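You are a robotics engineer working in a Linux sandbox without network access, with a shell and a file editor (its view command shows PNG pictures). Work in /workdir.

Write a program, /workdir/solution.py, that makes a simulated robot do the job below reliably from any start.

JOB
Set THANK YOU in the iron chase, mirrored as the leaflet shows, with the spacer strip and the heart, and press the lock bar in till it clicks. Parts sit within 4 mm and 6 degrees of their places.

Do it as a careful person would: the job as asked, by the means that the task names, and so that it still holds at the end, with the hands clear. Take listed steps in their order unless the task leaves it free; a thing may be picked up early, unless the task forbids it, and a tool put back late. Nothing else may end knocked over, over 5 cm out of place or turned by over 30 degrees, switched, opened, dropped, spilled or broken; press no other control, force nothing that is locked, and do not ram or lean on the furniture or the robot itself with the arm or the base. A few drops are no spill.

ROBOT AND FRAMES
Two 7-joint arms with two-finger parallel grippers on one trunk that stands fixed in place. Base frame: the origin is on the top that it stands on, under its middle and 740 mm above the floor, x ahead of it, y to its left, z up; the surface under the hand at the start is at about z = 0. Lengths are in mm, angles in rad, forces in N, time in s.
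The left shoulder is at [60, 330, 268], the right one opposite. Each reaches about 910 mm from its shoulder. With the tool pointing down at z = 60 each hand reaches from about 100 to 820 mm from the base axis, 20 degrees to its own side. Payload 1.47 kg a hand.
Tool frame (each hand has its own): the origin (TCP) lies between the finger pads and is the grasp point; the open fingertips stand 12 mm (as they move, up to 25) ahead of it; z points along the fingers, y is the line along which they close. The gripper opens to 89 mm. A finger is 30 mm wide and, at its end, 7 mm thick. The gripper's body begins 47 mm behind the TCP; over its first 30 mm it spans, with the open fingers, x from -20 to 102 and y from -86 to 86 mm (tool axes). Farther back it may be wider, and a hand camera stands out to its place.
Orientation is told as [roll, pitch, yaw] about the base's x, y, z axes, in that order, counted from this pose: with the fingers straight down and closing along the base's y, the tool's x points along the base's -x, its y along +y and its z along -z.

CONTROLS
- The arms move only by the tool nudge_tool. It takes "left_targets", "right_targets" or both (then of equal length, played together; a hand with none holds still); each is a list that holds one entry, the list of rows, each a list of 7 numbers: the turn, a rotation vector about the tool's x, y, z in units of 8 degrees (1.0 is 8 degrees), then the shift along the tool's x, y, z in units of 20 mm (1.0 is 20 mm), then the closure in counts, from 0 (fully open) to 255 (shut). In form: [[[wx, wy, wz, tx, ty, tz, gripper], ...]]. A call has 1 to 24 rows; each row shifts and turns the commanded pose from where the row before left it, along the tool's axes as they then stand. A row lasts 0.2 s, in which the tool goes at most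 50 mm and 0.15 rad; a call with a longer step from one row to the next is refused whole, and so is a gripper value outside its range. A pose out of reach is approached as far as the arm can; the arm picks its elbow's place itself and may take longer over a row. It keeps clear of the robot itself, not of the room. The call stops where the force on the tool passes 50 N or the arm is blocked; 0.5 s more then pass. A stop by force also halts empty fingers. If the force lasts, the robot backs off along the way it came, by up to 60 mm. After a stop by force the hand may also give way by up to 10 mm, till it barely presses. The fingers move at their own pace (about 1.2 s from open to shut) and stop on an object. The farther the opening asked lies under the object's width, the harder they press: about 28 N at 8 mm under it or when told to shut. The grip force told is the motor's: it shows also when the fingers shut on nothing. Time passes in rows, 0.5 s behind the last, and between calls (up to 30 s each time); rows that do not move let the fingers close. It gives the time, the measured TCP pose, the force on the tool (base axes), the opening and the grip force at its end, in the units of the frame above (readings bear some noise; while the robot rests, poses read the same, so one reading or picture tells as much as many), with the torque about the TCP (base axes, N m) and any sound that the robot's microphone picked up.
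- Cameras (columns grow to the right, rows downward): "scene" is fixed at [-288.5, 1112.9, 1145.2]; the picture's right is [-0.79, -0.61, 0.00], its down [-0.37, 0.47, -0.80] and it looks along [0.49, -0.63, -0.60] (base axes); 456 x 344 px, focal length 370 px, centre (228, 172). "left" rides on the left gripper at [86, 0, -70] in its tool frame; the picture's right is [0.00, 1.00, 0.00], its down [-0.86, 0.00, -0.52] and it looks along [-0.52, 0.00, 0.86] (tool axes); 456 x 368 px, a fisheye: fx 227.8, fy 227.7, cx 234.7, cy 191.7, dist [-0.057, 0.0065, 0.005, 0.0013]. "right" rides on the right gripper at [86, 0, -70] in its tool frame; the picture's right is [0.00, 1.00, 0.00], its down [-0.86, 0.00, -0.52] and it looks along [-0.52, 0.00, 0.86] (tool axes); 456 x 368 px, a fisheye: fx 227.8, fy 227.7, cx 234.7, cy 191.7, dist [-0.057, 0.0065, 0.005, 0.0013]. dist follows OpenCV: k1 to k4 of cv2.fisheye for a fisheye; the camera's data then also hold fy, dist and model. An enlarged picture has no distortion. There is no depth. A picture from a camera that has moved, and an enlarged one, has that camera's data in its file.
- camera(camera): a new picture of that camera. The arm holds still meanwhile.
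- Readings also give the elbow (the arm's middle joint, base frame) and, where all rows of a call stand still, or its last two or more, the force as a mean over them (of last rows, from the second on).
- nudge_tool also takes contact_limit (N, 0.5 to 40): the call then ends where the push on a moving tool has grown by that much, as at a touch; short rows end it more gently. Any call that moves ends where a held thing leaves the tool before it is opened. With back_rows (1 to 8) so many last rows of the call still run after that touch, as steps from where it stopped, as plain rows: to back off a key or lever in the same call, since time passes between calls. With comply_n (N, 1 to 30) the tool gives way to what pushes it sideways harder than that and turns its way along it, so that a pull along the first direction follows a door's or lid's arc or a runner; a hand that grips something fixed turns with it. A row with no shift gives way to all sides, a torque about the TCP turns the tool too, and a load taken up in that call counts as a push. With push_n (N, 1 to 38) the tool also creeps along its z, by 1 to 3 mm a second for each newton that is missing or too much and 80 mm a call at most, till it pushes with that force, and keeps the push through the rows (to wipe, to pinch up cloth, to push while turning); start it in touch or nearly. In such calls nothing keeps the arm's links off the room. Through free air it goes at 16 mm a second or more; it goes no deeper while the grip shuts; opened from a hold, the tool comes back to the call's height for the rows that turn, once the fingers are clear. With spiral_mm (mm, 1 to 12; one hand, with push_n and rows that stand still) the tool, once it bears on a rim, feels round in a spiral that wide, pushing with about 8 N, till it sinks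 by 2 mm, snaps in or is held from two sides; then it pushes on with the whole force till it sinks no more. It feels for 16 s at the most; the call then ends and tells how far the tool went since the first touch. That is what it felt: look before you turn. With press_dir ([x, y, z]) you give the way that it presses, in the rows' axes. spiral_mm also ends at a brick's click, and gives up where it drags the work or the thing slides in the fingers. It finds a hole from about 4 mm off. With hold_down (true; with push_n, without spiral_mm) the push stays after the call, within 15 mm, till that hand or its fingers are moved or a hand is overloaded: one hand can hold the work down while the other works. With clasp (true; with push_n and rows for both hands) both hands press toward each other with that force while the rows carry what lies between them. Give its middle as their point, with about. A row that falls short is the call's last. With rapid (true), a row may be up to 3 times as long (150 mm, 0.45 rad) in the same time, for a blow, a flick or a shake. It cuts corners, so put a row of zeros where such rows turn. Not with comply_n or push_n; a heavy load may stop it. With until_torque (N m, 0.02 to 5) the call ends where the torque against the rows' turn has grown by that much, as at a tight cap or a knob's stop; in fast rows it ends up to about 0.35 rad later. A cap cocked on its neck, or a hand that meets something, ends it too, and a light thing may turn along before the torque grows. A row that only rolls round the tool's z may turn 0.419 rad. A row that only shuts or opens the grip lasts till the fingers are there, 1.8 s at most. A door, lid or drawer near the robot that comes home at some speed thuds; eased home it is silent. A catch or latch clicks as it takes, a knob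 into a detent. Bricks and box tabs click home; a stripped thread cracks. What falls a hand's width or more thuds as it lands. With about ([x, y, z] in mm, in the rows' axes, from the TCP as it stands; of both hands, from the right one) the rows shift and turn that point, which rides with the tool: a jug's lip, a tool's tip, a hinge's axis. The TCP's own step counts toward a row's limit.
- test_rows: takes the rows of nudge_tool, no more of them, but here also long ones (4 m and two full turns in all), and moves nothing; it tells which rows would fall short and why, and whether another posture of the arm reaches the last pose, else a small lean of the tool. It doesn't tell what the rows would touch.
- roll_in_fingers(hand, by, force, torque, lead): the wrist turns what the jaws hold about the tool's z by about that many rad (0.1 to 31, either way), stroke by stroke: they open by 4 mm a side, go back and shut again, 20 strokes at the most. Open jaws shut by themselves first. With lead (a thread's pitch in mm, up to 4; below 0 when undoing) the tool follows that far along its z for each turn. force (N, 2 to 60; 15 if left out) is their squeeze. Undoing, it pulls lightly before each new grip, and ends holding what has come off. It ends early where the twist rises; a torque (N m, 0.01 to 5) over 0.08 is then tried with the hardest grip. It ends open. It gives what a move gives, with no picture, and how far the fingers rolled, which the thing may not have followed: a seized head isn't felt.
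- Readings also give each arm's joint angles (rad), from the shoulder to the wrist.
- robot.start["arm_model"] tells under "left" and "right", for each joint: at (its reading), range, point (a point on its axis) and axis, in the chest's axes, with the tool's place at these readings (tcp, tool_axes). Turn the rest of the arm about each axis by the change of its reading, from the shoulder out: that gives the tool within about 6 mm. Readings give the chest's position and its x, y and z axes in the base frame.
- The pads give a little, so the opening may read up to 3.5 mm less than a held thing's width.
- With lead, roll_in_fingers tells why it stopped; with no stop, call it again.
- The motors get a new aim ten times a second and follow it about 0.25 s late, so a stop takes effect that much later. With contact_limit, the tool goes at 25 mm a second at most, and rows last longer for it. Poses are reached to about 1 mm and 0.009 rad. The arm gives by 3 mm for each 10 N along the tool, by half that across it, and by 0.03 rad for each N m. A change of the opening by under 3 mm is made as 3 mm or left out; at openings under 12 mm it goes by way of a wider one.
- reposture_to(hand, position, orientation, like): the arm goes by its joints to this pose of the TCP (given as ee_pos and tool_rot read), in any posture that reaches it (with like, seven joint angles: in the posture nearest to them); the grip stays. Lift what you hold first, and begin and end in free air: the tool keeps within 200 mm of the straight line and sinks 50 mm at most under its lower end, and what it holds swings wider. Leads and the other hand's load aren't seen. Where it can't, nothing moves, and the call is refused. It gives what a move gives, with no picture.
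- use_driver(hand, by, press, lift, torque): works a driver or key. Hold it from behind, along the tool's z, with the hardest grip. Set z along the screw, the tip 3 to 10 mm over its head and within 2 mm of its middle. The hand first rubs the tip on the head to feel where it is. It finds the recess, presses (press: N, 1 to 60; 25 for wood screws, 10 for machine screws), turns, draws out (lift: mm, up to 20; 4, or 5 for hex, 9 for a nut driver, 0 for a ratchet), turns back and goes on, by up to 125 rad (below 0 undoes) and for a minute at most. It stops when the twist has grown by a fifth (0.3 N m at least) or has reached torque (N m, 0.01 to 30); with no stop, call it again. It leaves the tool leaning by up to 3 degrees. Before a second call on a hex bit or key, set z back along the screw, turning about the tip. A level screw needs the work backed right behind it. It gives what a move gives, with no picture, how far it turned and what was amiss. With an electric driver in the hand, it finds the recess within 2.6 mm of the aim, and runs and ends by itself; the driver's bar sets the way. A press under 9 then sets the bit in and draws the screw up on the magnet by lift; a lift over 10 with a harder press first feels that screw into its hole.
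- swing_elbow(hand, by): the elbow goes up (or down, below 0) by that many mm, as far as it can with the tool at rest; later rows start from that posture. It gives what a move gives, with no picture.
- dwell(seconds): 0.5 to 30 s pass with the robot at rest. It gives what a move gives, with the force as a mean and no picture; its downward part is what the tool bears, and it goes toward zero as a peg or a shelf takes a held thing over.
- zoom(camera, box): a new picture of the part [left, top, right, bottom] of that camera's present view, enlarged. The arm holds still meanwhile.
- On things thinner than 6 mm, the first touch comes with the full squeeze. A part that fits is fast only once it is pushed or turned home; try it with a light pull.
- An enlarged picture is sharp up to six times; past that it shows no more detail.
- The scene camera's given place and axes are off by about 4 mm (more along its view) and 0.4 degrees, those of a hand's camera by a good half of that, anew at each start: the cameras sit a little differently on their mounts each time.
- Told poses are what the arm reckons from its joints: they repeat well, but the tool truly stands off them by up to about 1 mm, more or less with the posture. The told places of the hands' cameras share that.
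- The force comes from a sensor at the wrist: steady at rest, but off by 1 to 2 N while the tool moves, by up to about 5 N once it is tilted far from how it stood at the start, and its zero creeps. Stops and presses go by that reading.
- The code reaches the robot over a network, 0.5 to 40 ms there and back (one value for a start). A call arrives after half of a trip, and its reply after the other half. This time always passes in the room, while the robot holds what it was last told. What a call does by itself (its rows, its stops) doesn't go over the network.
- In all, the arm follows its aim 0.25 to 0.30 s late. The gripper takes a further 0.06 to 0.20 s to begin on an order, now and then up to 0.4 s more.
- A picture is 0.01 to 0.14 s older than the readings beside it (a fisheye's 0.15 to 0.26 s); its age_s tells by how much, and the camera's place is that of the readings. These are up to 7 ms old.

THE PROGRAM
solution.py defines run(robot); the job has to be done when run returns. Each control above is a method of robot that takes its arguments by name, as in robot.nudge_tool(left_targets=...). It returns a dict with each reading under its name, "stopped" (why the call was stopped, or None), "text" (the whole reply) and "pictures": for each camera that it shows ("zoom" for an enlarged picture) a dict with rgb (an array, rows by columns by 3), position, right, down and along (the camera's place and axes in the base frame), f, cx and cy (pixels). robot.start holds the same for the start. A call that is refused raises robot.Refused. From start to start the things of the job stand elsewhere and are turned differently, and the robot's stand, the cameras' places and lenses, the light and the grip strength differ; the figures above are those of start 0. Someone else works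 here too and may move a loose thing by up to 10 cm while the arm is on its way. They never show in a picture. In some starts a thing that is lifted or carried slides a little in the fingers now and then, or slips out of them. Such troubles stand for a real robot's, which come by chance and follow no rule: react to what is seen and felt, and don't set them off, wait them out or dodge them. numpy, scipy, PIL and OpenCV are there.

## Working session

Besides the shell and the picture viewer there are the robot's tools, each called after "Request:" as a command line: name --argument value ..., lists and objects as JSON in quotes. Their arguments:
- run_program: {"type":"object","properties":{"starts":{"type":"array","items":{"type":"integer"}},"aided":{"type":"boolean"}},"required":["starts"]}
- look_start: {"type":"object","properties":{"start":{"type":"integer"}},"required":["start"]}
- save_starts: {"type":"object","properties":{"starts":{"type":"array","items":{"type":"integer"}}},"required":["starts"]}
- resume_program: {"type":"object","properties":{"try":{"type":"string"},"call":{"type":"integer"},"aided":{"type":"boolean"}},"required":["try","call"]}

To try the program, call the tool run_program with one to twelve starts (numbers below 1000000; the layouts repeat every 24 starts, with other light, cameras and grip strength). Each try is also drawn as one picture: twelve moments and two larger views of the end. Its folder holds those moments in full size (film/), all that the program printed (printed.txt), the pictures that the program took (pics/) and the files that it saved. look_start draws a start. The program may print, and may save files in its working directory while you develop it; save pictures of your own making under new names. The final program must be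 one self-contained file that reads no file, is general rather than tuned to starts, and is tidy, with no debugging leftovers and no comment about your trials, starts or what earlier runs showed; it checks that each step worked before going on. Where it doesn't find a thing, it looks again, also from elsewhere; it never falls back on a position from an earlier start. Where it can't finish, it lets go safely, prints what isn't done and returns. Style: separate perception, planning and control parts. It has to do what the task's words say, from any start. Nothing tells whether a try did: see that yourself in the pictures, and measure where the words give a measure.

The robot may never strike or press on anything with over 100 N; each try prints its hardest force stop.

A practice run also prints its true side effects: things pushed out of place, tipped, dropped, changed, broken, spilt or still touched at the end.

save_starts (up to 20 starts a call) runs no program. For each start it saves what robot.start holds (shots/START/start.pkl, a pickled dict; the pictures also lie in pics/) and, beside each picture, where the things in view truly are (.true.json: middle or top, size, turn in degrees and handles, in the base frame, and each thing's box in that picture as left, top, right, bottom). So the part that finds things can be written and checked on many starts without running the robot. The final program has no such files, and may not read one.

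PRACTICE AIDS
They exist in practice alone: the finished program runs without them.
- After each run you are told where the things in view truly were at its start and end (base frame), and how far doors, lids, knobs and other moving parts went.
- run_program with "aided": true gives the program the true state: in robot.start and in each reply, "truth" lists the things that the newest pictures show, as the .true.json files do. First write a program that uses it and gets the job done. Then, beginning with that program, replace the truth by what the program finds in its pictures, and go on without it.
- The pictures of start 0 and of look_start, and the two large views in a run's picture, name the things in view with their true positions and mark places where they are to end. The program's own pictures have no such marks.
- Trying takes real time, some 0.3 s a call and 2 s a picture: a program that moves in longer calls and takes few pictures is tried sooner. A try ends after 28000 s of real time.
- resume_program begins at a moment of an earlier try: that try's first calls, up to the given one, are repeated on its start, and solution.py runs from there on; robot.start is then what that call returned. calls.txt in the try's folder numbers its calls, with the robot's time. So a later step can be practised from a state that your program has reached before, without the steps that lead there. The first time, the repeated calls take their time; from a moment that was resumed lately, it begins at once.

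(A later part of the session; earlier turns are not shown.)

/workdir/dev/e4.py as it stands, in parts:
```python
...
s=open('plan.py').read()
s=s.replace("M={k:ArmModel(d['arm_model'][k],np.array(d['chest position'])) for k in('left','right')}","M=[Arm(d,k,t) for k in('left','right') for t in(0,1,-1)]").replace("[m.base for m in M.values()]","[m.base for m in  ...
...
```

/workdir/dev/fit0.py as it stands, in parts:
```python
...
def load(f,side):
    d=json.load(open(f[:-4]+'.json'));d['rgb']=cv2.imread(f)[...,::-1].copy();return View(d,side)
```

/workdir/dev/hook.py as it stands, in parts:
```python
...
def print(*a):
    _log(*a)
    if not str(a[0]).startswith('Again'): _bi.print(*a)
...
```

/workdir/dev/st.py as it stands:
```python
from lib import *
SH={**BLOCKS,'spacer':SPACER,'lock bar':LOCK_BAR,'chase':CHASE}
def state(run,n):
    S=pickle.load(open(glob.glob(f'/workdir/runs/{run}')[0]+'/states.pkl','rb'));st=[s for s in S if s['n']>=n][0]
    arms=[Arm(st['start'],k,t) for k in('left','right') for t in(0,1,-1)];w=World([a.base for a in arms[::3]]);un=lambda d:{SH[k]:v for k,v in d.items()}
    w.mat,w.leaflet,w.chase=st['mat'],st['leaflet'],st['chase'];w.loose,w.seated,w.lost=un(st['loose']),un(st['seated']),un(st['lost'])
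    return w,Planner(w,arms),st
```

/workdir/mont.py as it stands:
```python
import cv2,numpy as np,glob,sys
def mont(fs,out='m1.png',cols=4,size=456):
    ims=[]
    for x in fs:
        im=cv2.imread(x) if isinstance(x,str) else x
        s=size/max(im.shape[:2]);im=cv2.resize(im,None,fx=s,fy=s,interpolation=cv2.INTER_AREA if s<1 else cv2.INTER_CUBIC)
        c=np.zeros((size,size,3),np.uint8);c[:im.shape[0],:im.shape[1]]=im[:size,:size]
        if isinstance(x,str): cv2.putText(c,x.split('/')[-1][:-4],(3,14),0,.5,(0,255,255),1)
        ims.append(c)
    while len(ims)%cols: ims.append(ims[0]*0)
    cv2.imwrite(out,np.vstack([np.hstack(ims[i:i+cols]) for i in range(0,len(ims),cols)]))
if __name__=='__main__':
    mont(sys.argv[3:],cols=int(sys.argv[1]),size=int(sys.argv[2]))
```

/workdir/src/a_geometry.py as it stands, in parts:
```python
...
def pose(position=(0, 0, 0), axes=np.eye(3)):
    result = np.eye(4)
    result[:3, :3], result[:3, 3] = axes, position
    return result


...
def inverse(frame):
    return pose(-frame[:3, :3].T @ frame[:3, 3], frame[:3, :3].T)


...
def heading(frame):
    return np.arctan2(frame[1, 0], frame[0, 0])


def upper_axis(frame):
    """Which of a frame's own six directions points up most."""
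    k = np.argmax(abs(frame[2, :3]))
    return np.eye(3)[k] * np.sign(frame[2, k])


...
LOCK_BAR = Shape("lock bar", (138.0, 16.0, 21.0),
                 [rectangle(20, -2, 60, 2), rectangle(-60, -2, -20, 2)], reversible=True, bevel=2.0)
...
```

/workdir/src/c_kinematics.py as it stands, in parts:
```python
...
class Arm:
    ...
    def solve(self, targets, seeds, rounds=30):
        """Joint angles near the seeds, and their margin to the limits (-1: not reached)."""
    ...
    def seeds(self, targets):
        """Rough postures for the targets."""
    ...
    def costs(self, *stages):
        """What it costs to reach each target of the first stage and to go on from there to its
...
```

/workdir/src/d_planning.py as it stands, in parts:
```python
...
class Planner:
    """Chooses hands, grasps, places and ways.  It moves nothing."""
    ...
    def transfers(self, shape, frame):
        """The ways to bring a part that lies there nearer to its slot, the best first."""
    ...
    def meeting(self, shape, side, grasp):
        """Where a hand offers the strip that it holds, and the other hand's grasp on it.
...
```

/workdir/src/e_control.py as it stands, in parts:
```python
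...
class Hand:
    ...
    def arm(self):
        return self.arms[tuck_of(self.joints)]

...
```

```bash
cd /workdir/dev && cat > t40.py <<'E'
from st import *
import sys
for run in sorted(glob.glob('/workdir/runs/026_start*')):
    S=pickle.load(open(run+'/states.pkl','rb'))
    n=[s['n'] for s in S if 'heart' in s['seated']][0]
    w,p,st=state(run.split('/')[-1],n)
    sh=LOCK_BAR;fr=w.loose.get(sh)
    if fr is None: continue
    up=upper_axis(fr)
    if up[2]==1: continue
    for plan in p.transfers(sh,fr)[:1]:
        o,t=p.meeting(sh,plan.arm.side,plan.grasp)
        F=o@inverse(plan.grasp)
        g=plan.arm;tk=[a for a in p.arms if not a.tuck and a.side!=g.side][0]
        out=[]
        for a,T in((g,o),(g,o@pose(-150*Z)),(tk,F@t@pose(-150*Z)),(tk,F@t)):
            j,m=a.solve(T[None],a.seeds(T[None]));out.append(j[0].round(1))
        print(run[-3:],g.side,F[:3,3].round(),round(np.degrees(heading(F))),*out)
E
python3 t40.py
```

```text
121 left [ 425. -127.   76.] 34 [ 0.8  0.4  0.2  2.4  0.1 -0.5 -1.7] [ 1.1 -0.2 -0.1  2.8  0.1 -0.2 -1.7] [ 0.1  0.4 -0.1  1.7  0.6  1.6 -0.8] [ 0.3  0.4 -0.1  2.   0.8  1.2 -0.9]
122 left [ 425. -127.   76.] 34 [ 0.8  0.4  0.2  2.4  0.1 -0.5 -1.7] [ 1.1 -0.2 -0.1  2.8  0.1 -0.2 -1.7] [ 0.1  0.4 -0.1  1.7  0.6  1.6 -0.8] [ 0.3  0.4 -0.1  2.   0.8  1.3 -0.9]
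124 left [ 425. -127.   76.] 34 [ 0.8  0.4  0.2  2.4  0.1 -0.5 -1.7] [ 1.1 -0.2 -0.1  2.8  0.1 -0.2 -1.7] [ 0.1  0.4 -0.1  1.7  0.6  1.6 -0.8] [ 0.3  0.4 -0.1  2.   0.8  1.2 -0.9]
132 left [ 425. -127.   76.] -146 [ 0.8  0.4  0.2  2.4  0.1 -0.5 -1.7] [ 1.1 -0.2 -0.1  2.8  0.1 -0.2 -1.7] [ 0.1  0.4 -0.1  1.7  0.6  1.6 -0.8] [ 0.3  0.4 -0.1  2.   0.8  1.2 -0.9]
141 left [ 383. -128.   76.] 17 [ 0.7  0.3  0.3  2.2  2.   0.2 -0.8] [ 1.4 -0.3 -0.5  2.6  1.2  0.2 -0.1] [ 0.1 -0.2 -0.3  2.4  0.6  1.4  2.4] [ 0.5 -0.  -0.4  2.6  1.   1.  -4.1]
143 left [ 423. -128.   76.] -163 [ 0.5  0.4  0.4  2.1  1.8  0.2 -0.7] [ 1.1 -0.2 -0.4  2.5  1.3  0.4 -0.2] [ 0.  -0.  -0.2  2.3  0.7  1.4  2.4] [ 0.3  0.1 -0.2  2.5  1.   1.  -4. ]
148 left [ 383. -128.   76.] -163 [ 0.7  0.3  0.3  2.2  2.   0.2 -0.8] [ 1.4 -0.3 -0.5  2.6  1.2  0.2 -0.1] [ 0.1 -0.2 -0.3  2.4  0.6  1.4  2.4] [ 0.5 -0.  -0.4  2.6  1.   1.  -4.1]
```

Request:
resume_program --try "026_start141" --call 512

```text
start 141: the program ran to its end; ended at 909 s after 94 calls; force stops 0; side effects: none; picture: runs/030_start141/film.png
truly, at the start (base frame, mm): iron chase middle [172.0, 198.0, 18.0], turned 89.0 degrees; letter t block middle [164.0, 417.0, 20.0], turned 4.0 degrees; letter h block middle [279.0, -25.0, 20.0], turned 86.0 degrees; letter a block middle [371.0, 559.0, 20.0], turned -97.0 degrees; letter n block middle [198.0, 28.0, 20.0], turned -112.0 degrees; letter k block middle [450.0, 579.0, 20.0], turned -170.0 degrees; letter y block middle [334.0, 620.0, 20.0], turned 93.0 degrees; letter o block middle [250.0, 639.0, 20.0], turned 13.0 degrees; heart block middle [349.0, -81.0, 20.0], turned 168.0 degrees; spacer strip middle [384.0, 297.0, 17.0], turned -87.0 degrees;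 lock bar middle [375.0, 426.0, 16.0], turned -156.0 degrees; till plug middle [770.0, -380.0, 186.0], turned 90.0 degrees; outlet box middle [770.0, -380.0, 172.0], turned 90.0 degrees; letter l block middle [310.0, 560.0, 20.0], turned -100.0 degrees; receipt printer plug middle [770.0, 30.0, 186.0], turned 90.0 degrees; receipt printer cord middle [856.0, -44.0, 172.0]
truly, at the end (base frame, mm): iron chase middle [172.0, 199.0, 18.0], turned 89.0 degrees; letter t block middle [139.0, 257.0, 24.0], turned 89.0 degrees; letter h block middle [138.0, 229.0, 24.0], turned 89.0 degrees; letter a block middle [138.0, 200.0, 24.0], turned 89.0 degrees; letter n block middle [137.0, 170.0, 24.0], turned -91.0 degrees; letter k block middle [137.0, 143.0, 24.0], turned 89.0 degrees; letter y block middle [190.0, 255.0, 24.0], turned 89.0 degrees; letter o block middle [189.0, 225.0, 24.0], turned -91.0 degrees; letter u block middle [190.0, 196.0, 24.0], turned 89.0 degrees; heart block middle [188.0, 155.0, 24.0], turned 89.0 degrees; spacer strip middle [163.0, 199.0, 21.0], turned -91.0 degrees; lock bar middle [219.0, 198.0, 23.0], turned -91.0 degrees; letter l block middle [310.0, 560.0, 20.0], turned -100.0 degrees
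THANK YOU is set and locked.
```

```bash
cd /workdir && grep -vE 'SEATED|True 0.9' runs/030_start141/log.txt | cut -c1-150 | grep -v TEST | head -24
```

```text
#512 0s STATE lock bar right [-0.5  0.5  1.4  2.3 -0.6  0.9 -1.8]
#512 0s  plan lock bar right 0 0.6 False
#518 804s   ! nudge_ left hand out of reach, approached as far as the arm can: row 1 (row 1: the arm would meet the other arm; short by 12.0 mm and 0.
#518 804s   short left [50.13  0.  ] [258. -46. 244.] [ 2.7  0.9 -2.2  2.6 -1.6 -0.9  0.3] [ 0.2 -0.6 -0.4]
#524 805s   ! nudge_ left hand out of reach, approached as far as the arm can: row 1 (row 1: the arm would meet the other arm; short by 5.0 mm and 0.0
#524 805s   short left [5.2 0. ] [258. -46. 245.] [ 2.7  0.9 -2.2  2.6 -1.6 -0.9  0.3] [ 0.2 -0.2 -0.1]
#525 811s reposture left True 0 [241. -15. 349.] [ 1.1 -0.3  0.   2.   0.   1.4 -1.5] [ 1.1 -0.3  0.   2.   0.   1.4 -1.5] d0.02 [106.]
#543 836s PICK lock bar right open 30.0 tuck 0 grasp [ 0.   0.  28.1] [1. 0. 0.] goal False
#552 848s held lock bar 0.93 [1.26 -0.45 0.04 r[ 0.1 -0.2 -0.2]] w15.7
#554 848s chase hover 0.82 (172.8,199.2,17.5 y88.9 T0.2) true(172,198,18.0 y89 T0) [0.67 0.00 0.52 r[ 0. -0.  0.]]
#556 852s  sink True to 17.0 False (array([-0.4, -5.9, 18. ]), array([ 0.,  0., -2.]))
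#557 855s  slide touch True (array([-0.9,  1.4, 18.3]), array([ 1.,  0., -0.]))
#559 858s  sink True to 10.8 False (array([-0.9,  0.1, 10.2]), array([ 2., -1., -0.]))
#559 858s release lock bar [-0.90 0.05 10.17 r[ 0.1  0.4 -0. ]] F [ 1.7 -1.  -0.3]
#563 867s reposture right True 0 [171.  43. 349.] [ 1.3 -0.3  0.   2.   0.   1.4 -0.3] [ 1.2 -0.3  0.   2.   0.   1.4 -0.3] d0.04 [45.]
#568 872s chase above 0.97 (172.3,198.4,16.9 y88.8 T0.3) true(172,198,18.0 y89 T0) [-0.83 0.46 -0.59 r[-0. -0. -0.]]
#570 872s measure lock bar True 0.80 (219.6,198.1,22.0 y89.1 T0.2) true(374,-1,19.0 y-180 T0) vs guess [0.64 0.69 -0.06 r[ 0.  -0.1  0.3]]
#570 872s STATE lock bar right [ 1.2  0.   0.1  2.4  0.1  0.5 -0.4]
#575 877s chase hover 0.91 (172.7,198.9,17.2 y88.8 T0.3) true(172,198,18.0 y89 T0) [0.51 -0.44 0.30 r[ 0.  0. -0.]]
#584 891s   ! nudge_ heard: snap [-3.3, -7.6, 17.1]
#584 891s press True [-3.3 -7.6 17.1]
#585 893s   short right [9.09 0.  ] [220. 198. 103.] [ 1.3  0.4  0.   1.9 -0.   0.9 -0.3] [-0.5  0.6 -1.1]
#590 897s chase above 0.97 (172.5,198.5,16.9 y88.8 T0.3) true(172,198,18.0 y89 T0) [-0.33 0.24 -0.34 r[0.  0.1 0. ]]
#598 897s measure Y True 0.89 (189.8,254.2,23.5 y89.1 T2.1) true(191,255,22.4 y89 T0) vs guess [0.66 1.94 2.27 r[ 2.3 -0.7  0.3]]
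```

```bash
cd /workdir/dev && cat > t41.py <<'E'
from st import *
import lib,sys
g_=Planner.meeting.__globals__
w,p,st=state('026_start141',456)
sh=LOCK_BAR;fr=w.loose[sh]
for plan in p.transfers(sh,fr)[:1]+[q for q in p.transfers(sh,fr) if q.arm.side=='left' and q.goal is None][1:2]:
  print(plan.grasp.round(1).tolist())
  for pt in [(380,0,85),(420,0,85),(460,0,85),(420,60,85),(420,-60,85),(380,0,200)]:
        g_['MEETINGS']=np.array([pt])
        o,t=p.meeting(sh,plan.arm.side,plan.grasp)
        F=o@inverse(plan.grasp)
        g=plan.arm;tk=[a for a in p.arms if not a.tuck and a.side!=g.side][0]
        out=[]
        for a,T in ((g,o),(g,o@pose(-150*Z)),(tk,F@t@pose(-150*Z)),(tk,F@t)):
            j,m=a.solve(T[None],a.seeds(T[None]));out.append(j[0].round(1))
        print(pt,round(np.degrees(heading(F))),g.costs([o],[o@pose(-150*Z)]).round(1),tk.costs([F@t@pose(-150*Z)],[F@t]).round(1),*out)
E
python3 t41.py
```

```text
[[1.0, 0.0, 0.0, 32.0], [0.0, 0.0, -1.0, 20.6], [0.0, 1.0, 0.0, 0.0], [0.0, 0.0, 0.0, 1.0]]
(380, 0, 85) 0 [0.] [3.5] [ 0.7  0.2 -0.2  2.4  1.5  0.7 -0.7] [ 0.6 -0.2 -0.3  2.5  1.   0.9 -0.4] [ 1.2 -0.9 -1.   2.8  0.1  0.6 -2.9] [ 1.  -0.  -0.4  2.6  1.6  0.6 -3.9]
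(420, 0, 85) 34 [0.] [0.] [ 0.9  0.2 -0.2  2.4  2.3  0.3 -0.9] [ 1.1 -0.6 -0.5  2.9  0.7  0.   0.4] [ 0.3  0.2 -0.2  1.9  0.7  1.4  2.4] [ 0.3  0.3  0.1  2.2  0.9  1.1 -4. ]
(460, 0, 85) 34 [0.] [0.] [ 0.6  0.2  0.   2.3  2.1  0.3 -0.8] [ 1.2 -0.5 -0.6  2.8  0.9  0.1  0.2] [ 0.2  0.4 -0.1  1.8  0.7  1.5  2.4] [ 0.1  0.4  0.2  2.   0.8  1.1 -3.9]
(420, 60, 85) 34 [0.6] [0.] [ 1.   0.1 -0.5  2.5  2.1  0.4 -0.9] [ 0.7 -0.7 -0.4  3.   0.8  0.3  0.2] [ 0.4  0.3 -0.1  1.9  0.8  1.4  2.5] [ 0.3  0.4  0.2  2.1  0.9  1.  -3.9]
(420, -60, 85) 34 [0.] [0.] [ 0.7  0.3  0.1  2.2  2.4  0.2 -1. ] [ 1.4 -0.5 -0.6  2.9  0.6 -0.1  0.7] [ 0.2  0.2 -0.2  2.   0.7  1.5  2.3] [ 0.4  0.3 -0.2  2.2  0.9  1.2  2.2]
(380, 0, 200) -34 [0.] [0.5] [ 0.6  0.2 -0.2  2.   0.9  1.2 -0.6] [ 0.4  0.2 -0.2  1.7  0.7  1.6 -0.5] [ 0.8 -1.2 -0.1  3.   0.1  0.6 -1.8] [ 1.2 -0.4 -0.3  2.9  0.2 -0.1 -1.9]
[[-1.0, 0.0, 0.0, -32.0], [0.0, 0.0, -1.0, 20.6], [0.0, -1.0, 0.0, 0.0], [0.0, 0.0, 0.0, 1.0]]
(380, 0, 85) 0 [inf] [0.1] [ 1.   0.  -0.4  2.6  1.6  0.6 -3.9] [ 1.3 -0.8 -1.   2.8  0.1  0.5 -2.9] [ 0.5 -0.3 -0.3  2.5  0.9  0.9 -0.4] [ 0.7  0.1 -0.2  2.4  1.5  0.7 -0.7]
(420, 0, 85) 34 [3.8] [0.] [ 2.8 -0.5 -2.   2.7  0.3 -0.6 -2.3] [ 1.  -0.7 -0.3  3.1  0.5 -0.  -2.3] [ 0.3  0.4 -0.1  1.7  0.7  1.5 -0.7] [ 0.5  0.5 -0.1  1.9  0.9  1.1 -0.8]
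(460, 0, 85) 0 [inf] [0.] [ 0.6  0.2 -0.1  2.4  1.4  0.7 -3.8] [ 0.8 -0.2 -0.5  2.5  0.9  0.9 -3.5] [ 0.3  0.  -0.2  2.3  1.   1.  -0.5] [ 0.4  0.3 -0.   2.2  1.3  0.7 -0.6]
(420, 60, 85) 0 [inf] [0.] [ 0.8  0.  -0.3  2.6  1.4  0.7 -3.9] [ 1.  -0.6 -0.9  2.7  0.5  0.8 -3.3] [ 0.6 -0.1 -0.2  2.4  1.   0.9 -0.4] [ 0.6  0.3  0.   2.2  1.4  0.6 -0.6]
(420, -60, 85) 34 [0.8] [0.] [ 0.2  0.4  0.7  2.6  0.2 -0.6 -2. ] [ 1.2 -0.4 -0.3  2.9  0.2 -0.2 -1.9] [ 0.2  0.4 -0.1  1.7  0.7  1.5 -0.8] [ 0.4  0.4 -0.1  2.   0.9  1.2 -0.8]
(380, 0, 200) 34 [0.1] [0.] [ 1.3 -0.3 -0.3  2.8  0.3 -0.2 -1.9] [ 0.9 -1.1 -0.1  2.9  0.1  0.5 -1.8] [ 0.3  0.2 -0.2  1.7  0.7  1.6 -0.5] [ 0.6  0.2 -0.2  2.   0.8  1.3 -0.6]
```

```bash
cd /workdir && cat src/b1_fitting.py
```

```text
# =============================================================================
# Perception
# =============================================================================

class View:
    """An undistorted picture and the pose of the camera that took it."""

    def __init__(self, picture, mount_error=np.eye(4)):
        left, _, right = np.linalg.svd(np.c_[picture["right"], picture["down"], picture["along"]])
        self.frame = pose(picture["position"], left @ right) @ mount_error
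        self.eye = self.frame[:3, 3]
        self.focal = picture["f"]
        self.centre = np.array([picture["cx"], picture["cy"]]) - 0.5
        self.rgb = np.asarray(picture["rgb"], np.float32)
        self.tones = np.sqrt(cv2.GaussianBlur(self.rgb, (0, 0), 0.8) + 4)

    def project(self, points):
        local = (points - self.eye) @ self.frame[:3, :3]
        return local[..., :2] / np.maximum(local[..., 2:], 1.0) * self.focal + self.centre

    def shows(self, pixels, border=2):
        return ((pixels > border) & (pixels < np.array(self.rgb.shape[1::-1]) - 1 - border)).all(-1)

    def pixels_per_mm(self, point):
        return self.focal / max((point - self.eye) @ self.frame[:3, 2], 1.0)


def sample(image, pixels):
    return cv2.remap(image, pixels.astype(np.float32), None, cv2.INTER_LINEAR,
                     borderMode=cv2.BORDER_REPLICATE)


ANY_CHANGE, BRIGHTER, WARMER = (0, 0, 0), (0.8, 0.55, 0.2), (1.3, 0, -1.1)


@dataclass
class Edges:
    """Points on a model's visible edges, each with the edge's direction and with the way in which
    the picture's colours change toward the right of that direction."""
    points: np.ndarray
    tangents: np.ndarray
    changes: np.ndarray

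    def __add__(self, other):
        return Edges(np.r_[self.points, other.points], np.r_[self.tangents, other.tangents],
                     np.r_[self.changes, other.changes])

    def __getitem__(self, chosen):
        return Edges(self.points[chosen], self.tangents[chosen], self.changes[chosen])


def line_edges(lines, spacing, margin=0.0, change=ANY_CHANGE):
    points, tangents = [np.zeros((0, 3))], [np.zeros((0, 3))]
    for start, end in np.array(lines, float):
        length = np.linalg.norm(end - start)
        count = max(int((length - 2 * margin) / spacing), 1)
        along = length / 2 + (np.arange(count) - (count - 1) / 2) * spacing
        tangents.append(np.tile(unit(end - start), (count, 1)))
        points.append(start + along[:, None] * tangents[-1])
    points = np.vstack(points)
    return Edges(points, np.vstack(tangents), np.tile(change, (len(points), 1)))


def outline_edges(outlines, height, spacing, margin=0.0, change=ANY_CHANGE):
    return line_edges([((*a, height), (*b, height)) for outline in outlines
                       for a, b in zip(outline, np.roll(outline, -1, 0))], spacing, margin, change)


@cache
def sharp_box_edges(shape):
    """A box's edges, and the normals of the two faces that meet at each point."""
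    edges, normals = line_edges([], 1), []
    for along in np.eye(3):
        for first, second in ((1, 1), (1, -1), (-1, 1), (-1, -1)):
            a, b = first * np.roll(along, 1), second * np.roll(along, 2)
            line = line_edges([((a + b - along) * shape.half, (a + b + along) * shape.half)],
                              min(shape.half @ along / 6, 5.0), 1 + shape.bevel)
            edges += line
            normals += [(a, b)] * len(line.points)
    return edges, np.array(normals)


def box_edges(shape, eye):
    """The edges of a slightly rounded box, as they appear from the eye."""
    edges, normals = sharp_box_edges(shape)
    sight, corner = unit(eye - edges.points), normals.sum(1)
    facing = (normals * sight[:, None]).sum(2)
    bulge = unit(np.where(facing.min(1)[:, None] > 0, corner, np.cross(edges.tangents, sight)))
    bulge *= np.sign((bulge * corner).sum(1))[:, None]
    if shape is LOCK_BAR:       # its steel mirrors the table well before it curves out of sight
        bulge = unit(bulge + corner)
    points = edges.points + shape.bevel * (bulge - corner)
    shown = facing.max(1) > 0.25 if shape in STRIPS else (
        (facing.max(1) > 0.06) & ((facing.min(1) < 0) | (facing.min(1) > 0.08)))
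    return replace(edges, points=points)[shown]


@cache
def face_picture(shape, per_mm=8):
    """The shape's face from above, head up: 1 on the glyph, 0 beside it."""
    width, length = np.ceil(2 * shape.half[:2] * per_mm).astype(int)
    corners = [np.round(16 * per_mm * (shape.half[:2] + outline * (1, -1)) - 8).astype(np.int32)
               for outline in shape.face]
    return cv2.fillPoly(np.zeros((length, width), np.uint8), corners, 1, shift=4).astype(np.float32)


def on_glyph(shape, points):
    pixels = 8 * (shape.half[:2] + points[None, :, :2] * (1, -1))
    return sample(face_picture(shape), pixels)[0] > 0.5


@cache
def face_edges(shape):
    return outline_edges(shape.face, shape.half[2] + shape.relief, 2.0, 0.3,
                         ANY_CHANGE if shape is CHASE else WARMER if shape.relief else BRIGHTER)


def glyph_edges(shape, eye):
    """Where a glyph borders on its block: its grey top, or the foot of a wall that shows well."""
    top = face_edges(shape)
    outward, sight = np.cross(top.tangents, Z), eye - top.points
    rise = shape.relief * sight / sight[:, 2:]
    wall = (outward * rise).sum(1)
    behind = top.points + 0.7 * outward + np.where(wall[:, None] > 0, rise, -rise)
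    clear = ~on_glyph(shape, behind) & (abs(behind[:, :2]) < shape.half[:2] - 0.3).all(1)
    foot = Edges(top.points - shape.relief * Z, top.tangents, np.tile(BRIGHTER, (len(wall), 1)))
    return top[clear & (wall < 1.2)] + foot[clear & (wall >= 1.2)]


@cache
def wall_edges(inner):
    """The top and the foot of the chase's outer or inner walls."""
    half = BED + RIM_BEVEL if inner else CHASE.half[:2] - RIM_BEVEL
    outline = np.array(rectangle(*-half, *half))[::-1 if inner else 1]
    return [outline_edges([outline], height, 3.0, 3.0, BRIGHTER)
            for height in (CHASE.half[2], -CHASE.half[2] + RIM_BEVEL)]


def chase_edges(eye):
    """The chase is darker than what lies behind it, and its rim brighter than its walls."""
    edges = face_edges(CHASE)
    for inner in (False, True):
        top, foot = wall_edges(inner)
        lean = (np.cross(top.tangents, Z) * unit(eye - top.points)).sum(1)
        edges += top[lean < -0.15 * inner] + replace(top, tangents=-top.tangents)[lean > 0.08]
        if not inner:
            edges += foot[lean > 0]
    return edges


def face_shows(shape, eye):
    return bool(shape.face) and unit(eye - shape.half[2] * Z)[2] > 0.25


def visible_edges(shape, eye):
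    if shape is CHASE:
        return chase_edges(eye)
    edges = box_edges(shape, eye)
    if face_shows(shape, eye) and not shape.relief:
        edges += face_edges(shape)
    elif face_shows(shape, eye):
        sight = eye - edges.points
        for height in shape.half[2] + np.array([0.0, 0.5, 1.0]) * shape.relief:
            ahead = np.maximum(height - edges.points[:, 2:], 0) / sight[:, 2:]
            clear = ~on_glyph(shape, edges.points + ahead * sight)
            edges, sight = edges[clear], sight[clear]
        edges += glyph_edges(shape, eye)
    return edges


def hidden(points, eye, boxes):
    """Which of the points lie behind one of the boxes, each a pose and half its size."""
    result = np.zeros(len(points), bool)
    for frame, half in boxes:
        start = apply(inverse(frame), points)
        ray = apply(inverse(frame), eye) - start + 1e-9
        low, high = (-half - start) / ray, (half - start) / ray
        enter, leave = np.minimum(low, high).max(1), np.maximum(low, high).min(1)
        result |= (enter < leave) & (leave > 0) & (enter < 1)
    return result


def find_edges(view, edges, frame, reach):
    """Searches across each edge; gives the edge's normal, the offset in pixels and the contrast."""
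    points = apply(frame, edges.points)
    pixels = view.project(points)
    along = unit(view.project(points + edges.tangents @ frame[:3, :3].T) - pixels)
    across = np.c_[-along[:, 1], along[:, 0]]
    step = max(reach / 12, 0.5)
    offsets = np.arange(-np.ceil(reach / step) - 2, np.ceil(reach / step) + 2.5) * step
    line = pixels[:, None] + across[:, None] * offsets[:, None]
    profile = sum(sample(view.tones, line + k * along[:, None]) for k in (-2.5, 0, 2.5)) / 3
    slope = profile[:, 4:] - profile[:, :-4] if step < 0.6 else profile[:, 3:-1] - profile[:, 1:-3]
    contrast = np.where(edges.changes.any(1)[:, None], (slope * edges.changes[:, None]).sum(2),
                        np.linalg.norm(slope, axis=2))
    offsets = offsets[2:-2]
    peak = (contrast[:, 1:-1] >= contrast[:, :-2]) & (contrast[:, 1:-1] >= contrast[:, 2:])
    best = (peak * contrast[:, 1:-1] * np.exp(-(offsets[1:-1] / reach) ** 2)).argmax(1)
    rows = np.arange(len(best))
    before, top, after = (contrast[rows, best + k] for k in range(3))
    offset = offsets[best + 1] + step * np.clip(
        0.5 * (before - after) / (before - 2 * top + after - 1e-9), -1, 1)
    return across, offset, top * (peak[rows, best] & view.shows(pixels))


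@dataclass
class Fit:
    frame: np.ndarray
    score: float        # the share of the model's edges that the pictures confirm
    count: int = 0      # how many edge points were in view

    @property
    def evidence(self):
        return self.count * (self.score - 0.5)


def edges_in_view(views, model, frame, boxes):
    seen = []
    for view in views:
        edges = model(apply(inverse(frame), view.eye))
        points = apply(frame, edges.points)
        edges = edges[view.shows(view.project(points)) & ~hidden(points, view.eye, boxes)]
        if len(edges.points) > 3:
            seen.append((view, edges))
    return seen


def fit_edges(views, model, guess, reaches, slack=(10.0, 10.0, 10.0, 0.5, 0.5, 0.5), boxes=()):
    """Moves a model, within about `slack` of the guess, onto the edges in the pictures.

    `model` gives the edges for an eye in the model's frame; `reaches` are the search
    widths in mm, round by round; `boxes` may hide parts of it.
    """
    frame, stiffness = guess.copy(), np.diag(1 / np.square(slack))
    for count, reach in enumerate(reaches):
        if count % 3 == 0:
            seen = edges_in_view(views, model, frame, boxes)
            if not seen:
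                return Fit(guess, 0.0)
        slopes, errors, weights = [], [], []
        for view, edges in seen:
            width = max(reach * view.pixels_per_mm(frame[:3, 3]), 1.5)
            across, offset, contrast = find_edges(view, edges, frame, width)
            points = apply(frame, edges.points)
            moved = view.project(points + 0.1 * frame[:3, :3].T[:, None]) - view.project(points)
            gradient = (moved * across).sum(2).T / 0.1
            slopes.append(np.c_[gradient, np.cross(edges.points, gradient)] / width)
            errors.append(offset / width)
            weights.append(np.clip(contrast / 0.7 - 0.2, 0, 1) * (1 + edges.changes.any(1)))
        slopes, errors, weights = np.vstack(slopes), np.hstack(errors), np.hstack(weights)
        drift = inverse(guess) @ frame
        drift = np.r_[drift[:3, 3], cv2.Rodrigues(drift[:3, :3])[0].ravel()]
        step = np.zeros(6)
        for _ in range(4):
            weighted = slopes.T * weights / (1 + ((errors - slopes @ step) / 0.35) ** 2)
            step = np.linalg.solve(weighted @ slopes + stiffness,
                                   weighted @ errors - stiffness @ drift)
        frame = frame @ pose(step[:3], rotation(step[3:]))
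    confirmed = []
    for view, edges in seen:
        scale = view.pixels_per_mm(frame[:3, 3])
        _, offset, contrast = find_edges(view, edges, frame, max(1.5 * scale, 4.0))
        confirmed += list(np.clip(contrast / 0.4 - 0.3, 0, 1)
                          * np.exp(-(offset / max(0.5 * scale, 1.6)) ** 2))
    return Fit(frame, np.mean(confirmed), len(confirmed))


def fit_shape(views, shape, guess, reach=2.5, **options):
    marks = np.r_[shape.corners(guess), [guess[:3, 3]]]
    views = [view for view in views if view.shows(view.project(marks)).any()]
    reaches = [*np.geomspace(reach, 0.6, 7), 0.6, 0.6]
    return fit_edges(views, lambda eye: visible_edges(shape, eye), guess, reaches, **options)


def camera_mount_error(view, tool, opening):
    """How the camera sits on its mount, from the outline of the open fingers; None if unclear."""
    y, tip = opening / 2, fingertip(opening)
    lines = np.array([((-14.3, y, tip - 24), (-14.3, y, tip - 4)),
                      ((-11.3, y, tip - 0.7), (11.3, y, tip - 0.7)),
                      ((13.5, y + 3, tip), (13.5, y + 6, tip)),
                      ((15, y + 7, tip - 4), (15, y + 7, tip - 15))])
    edges = line_edges([*lines[:, ::-1], *lines * (1, -1, 1)], 1.0, change=BRIGHTER)
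    fit = fit_edges([view], lambda eye: edges, tool, [7, 6, 5, 4, 3, 2, 1.5, 1, 0.7, 0.6, 0.5],
                    slack=(8, 8, 8, 0.006, 0.006, 0.006))
    if fit.score > 0.65:
        return inverse(view.frame) @ tool @ inverse(fit.frame) @ view.frame
```

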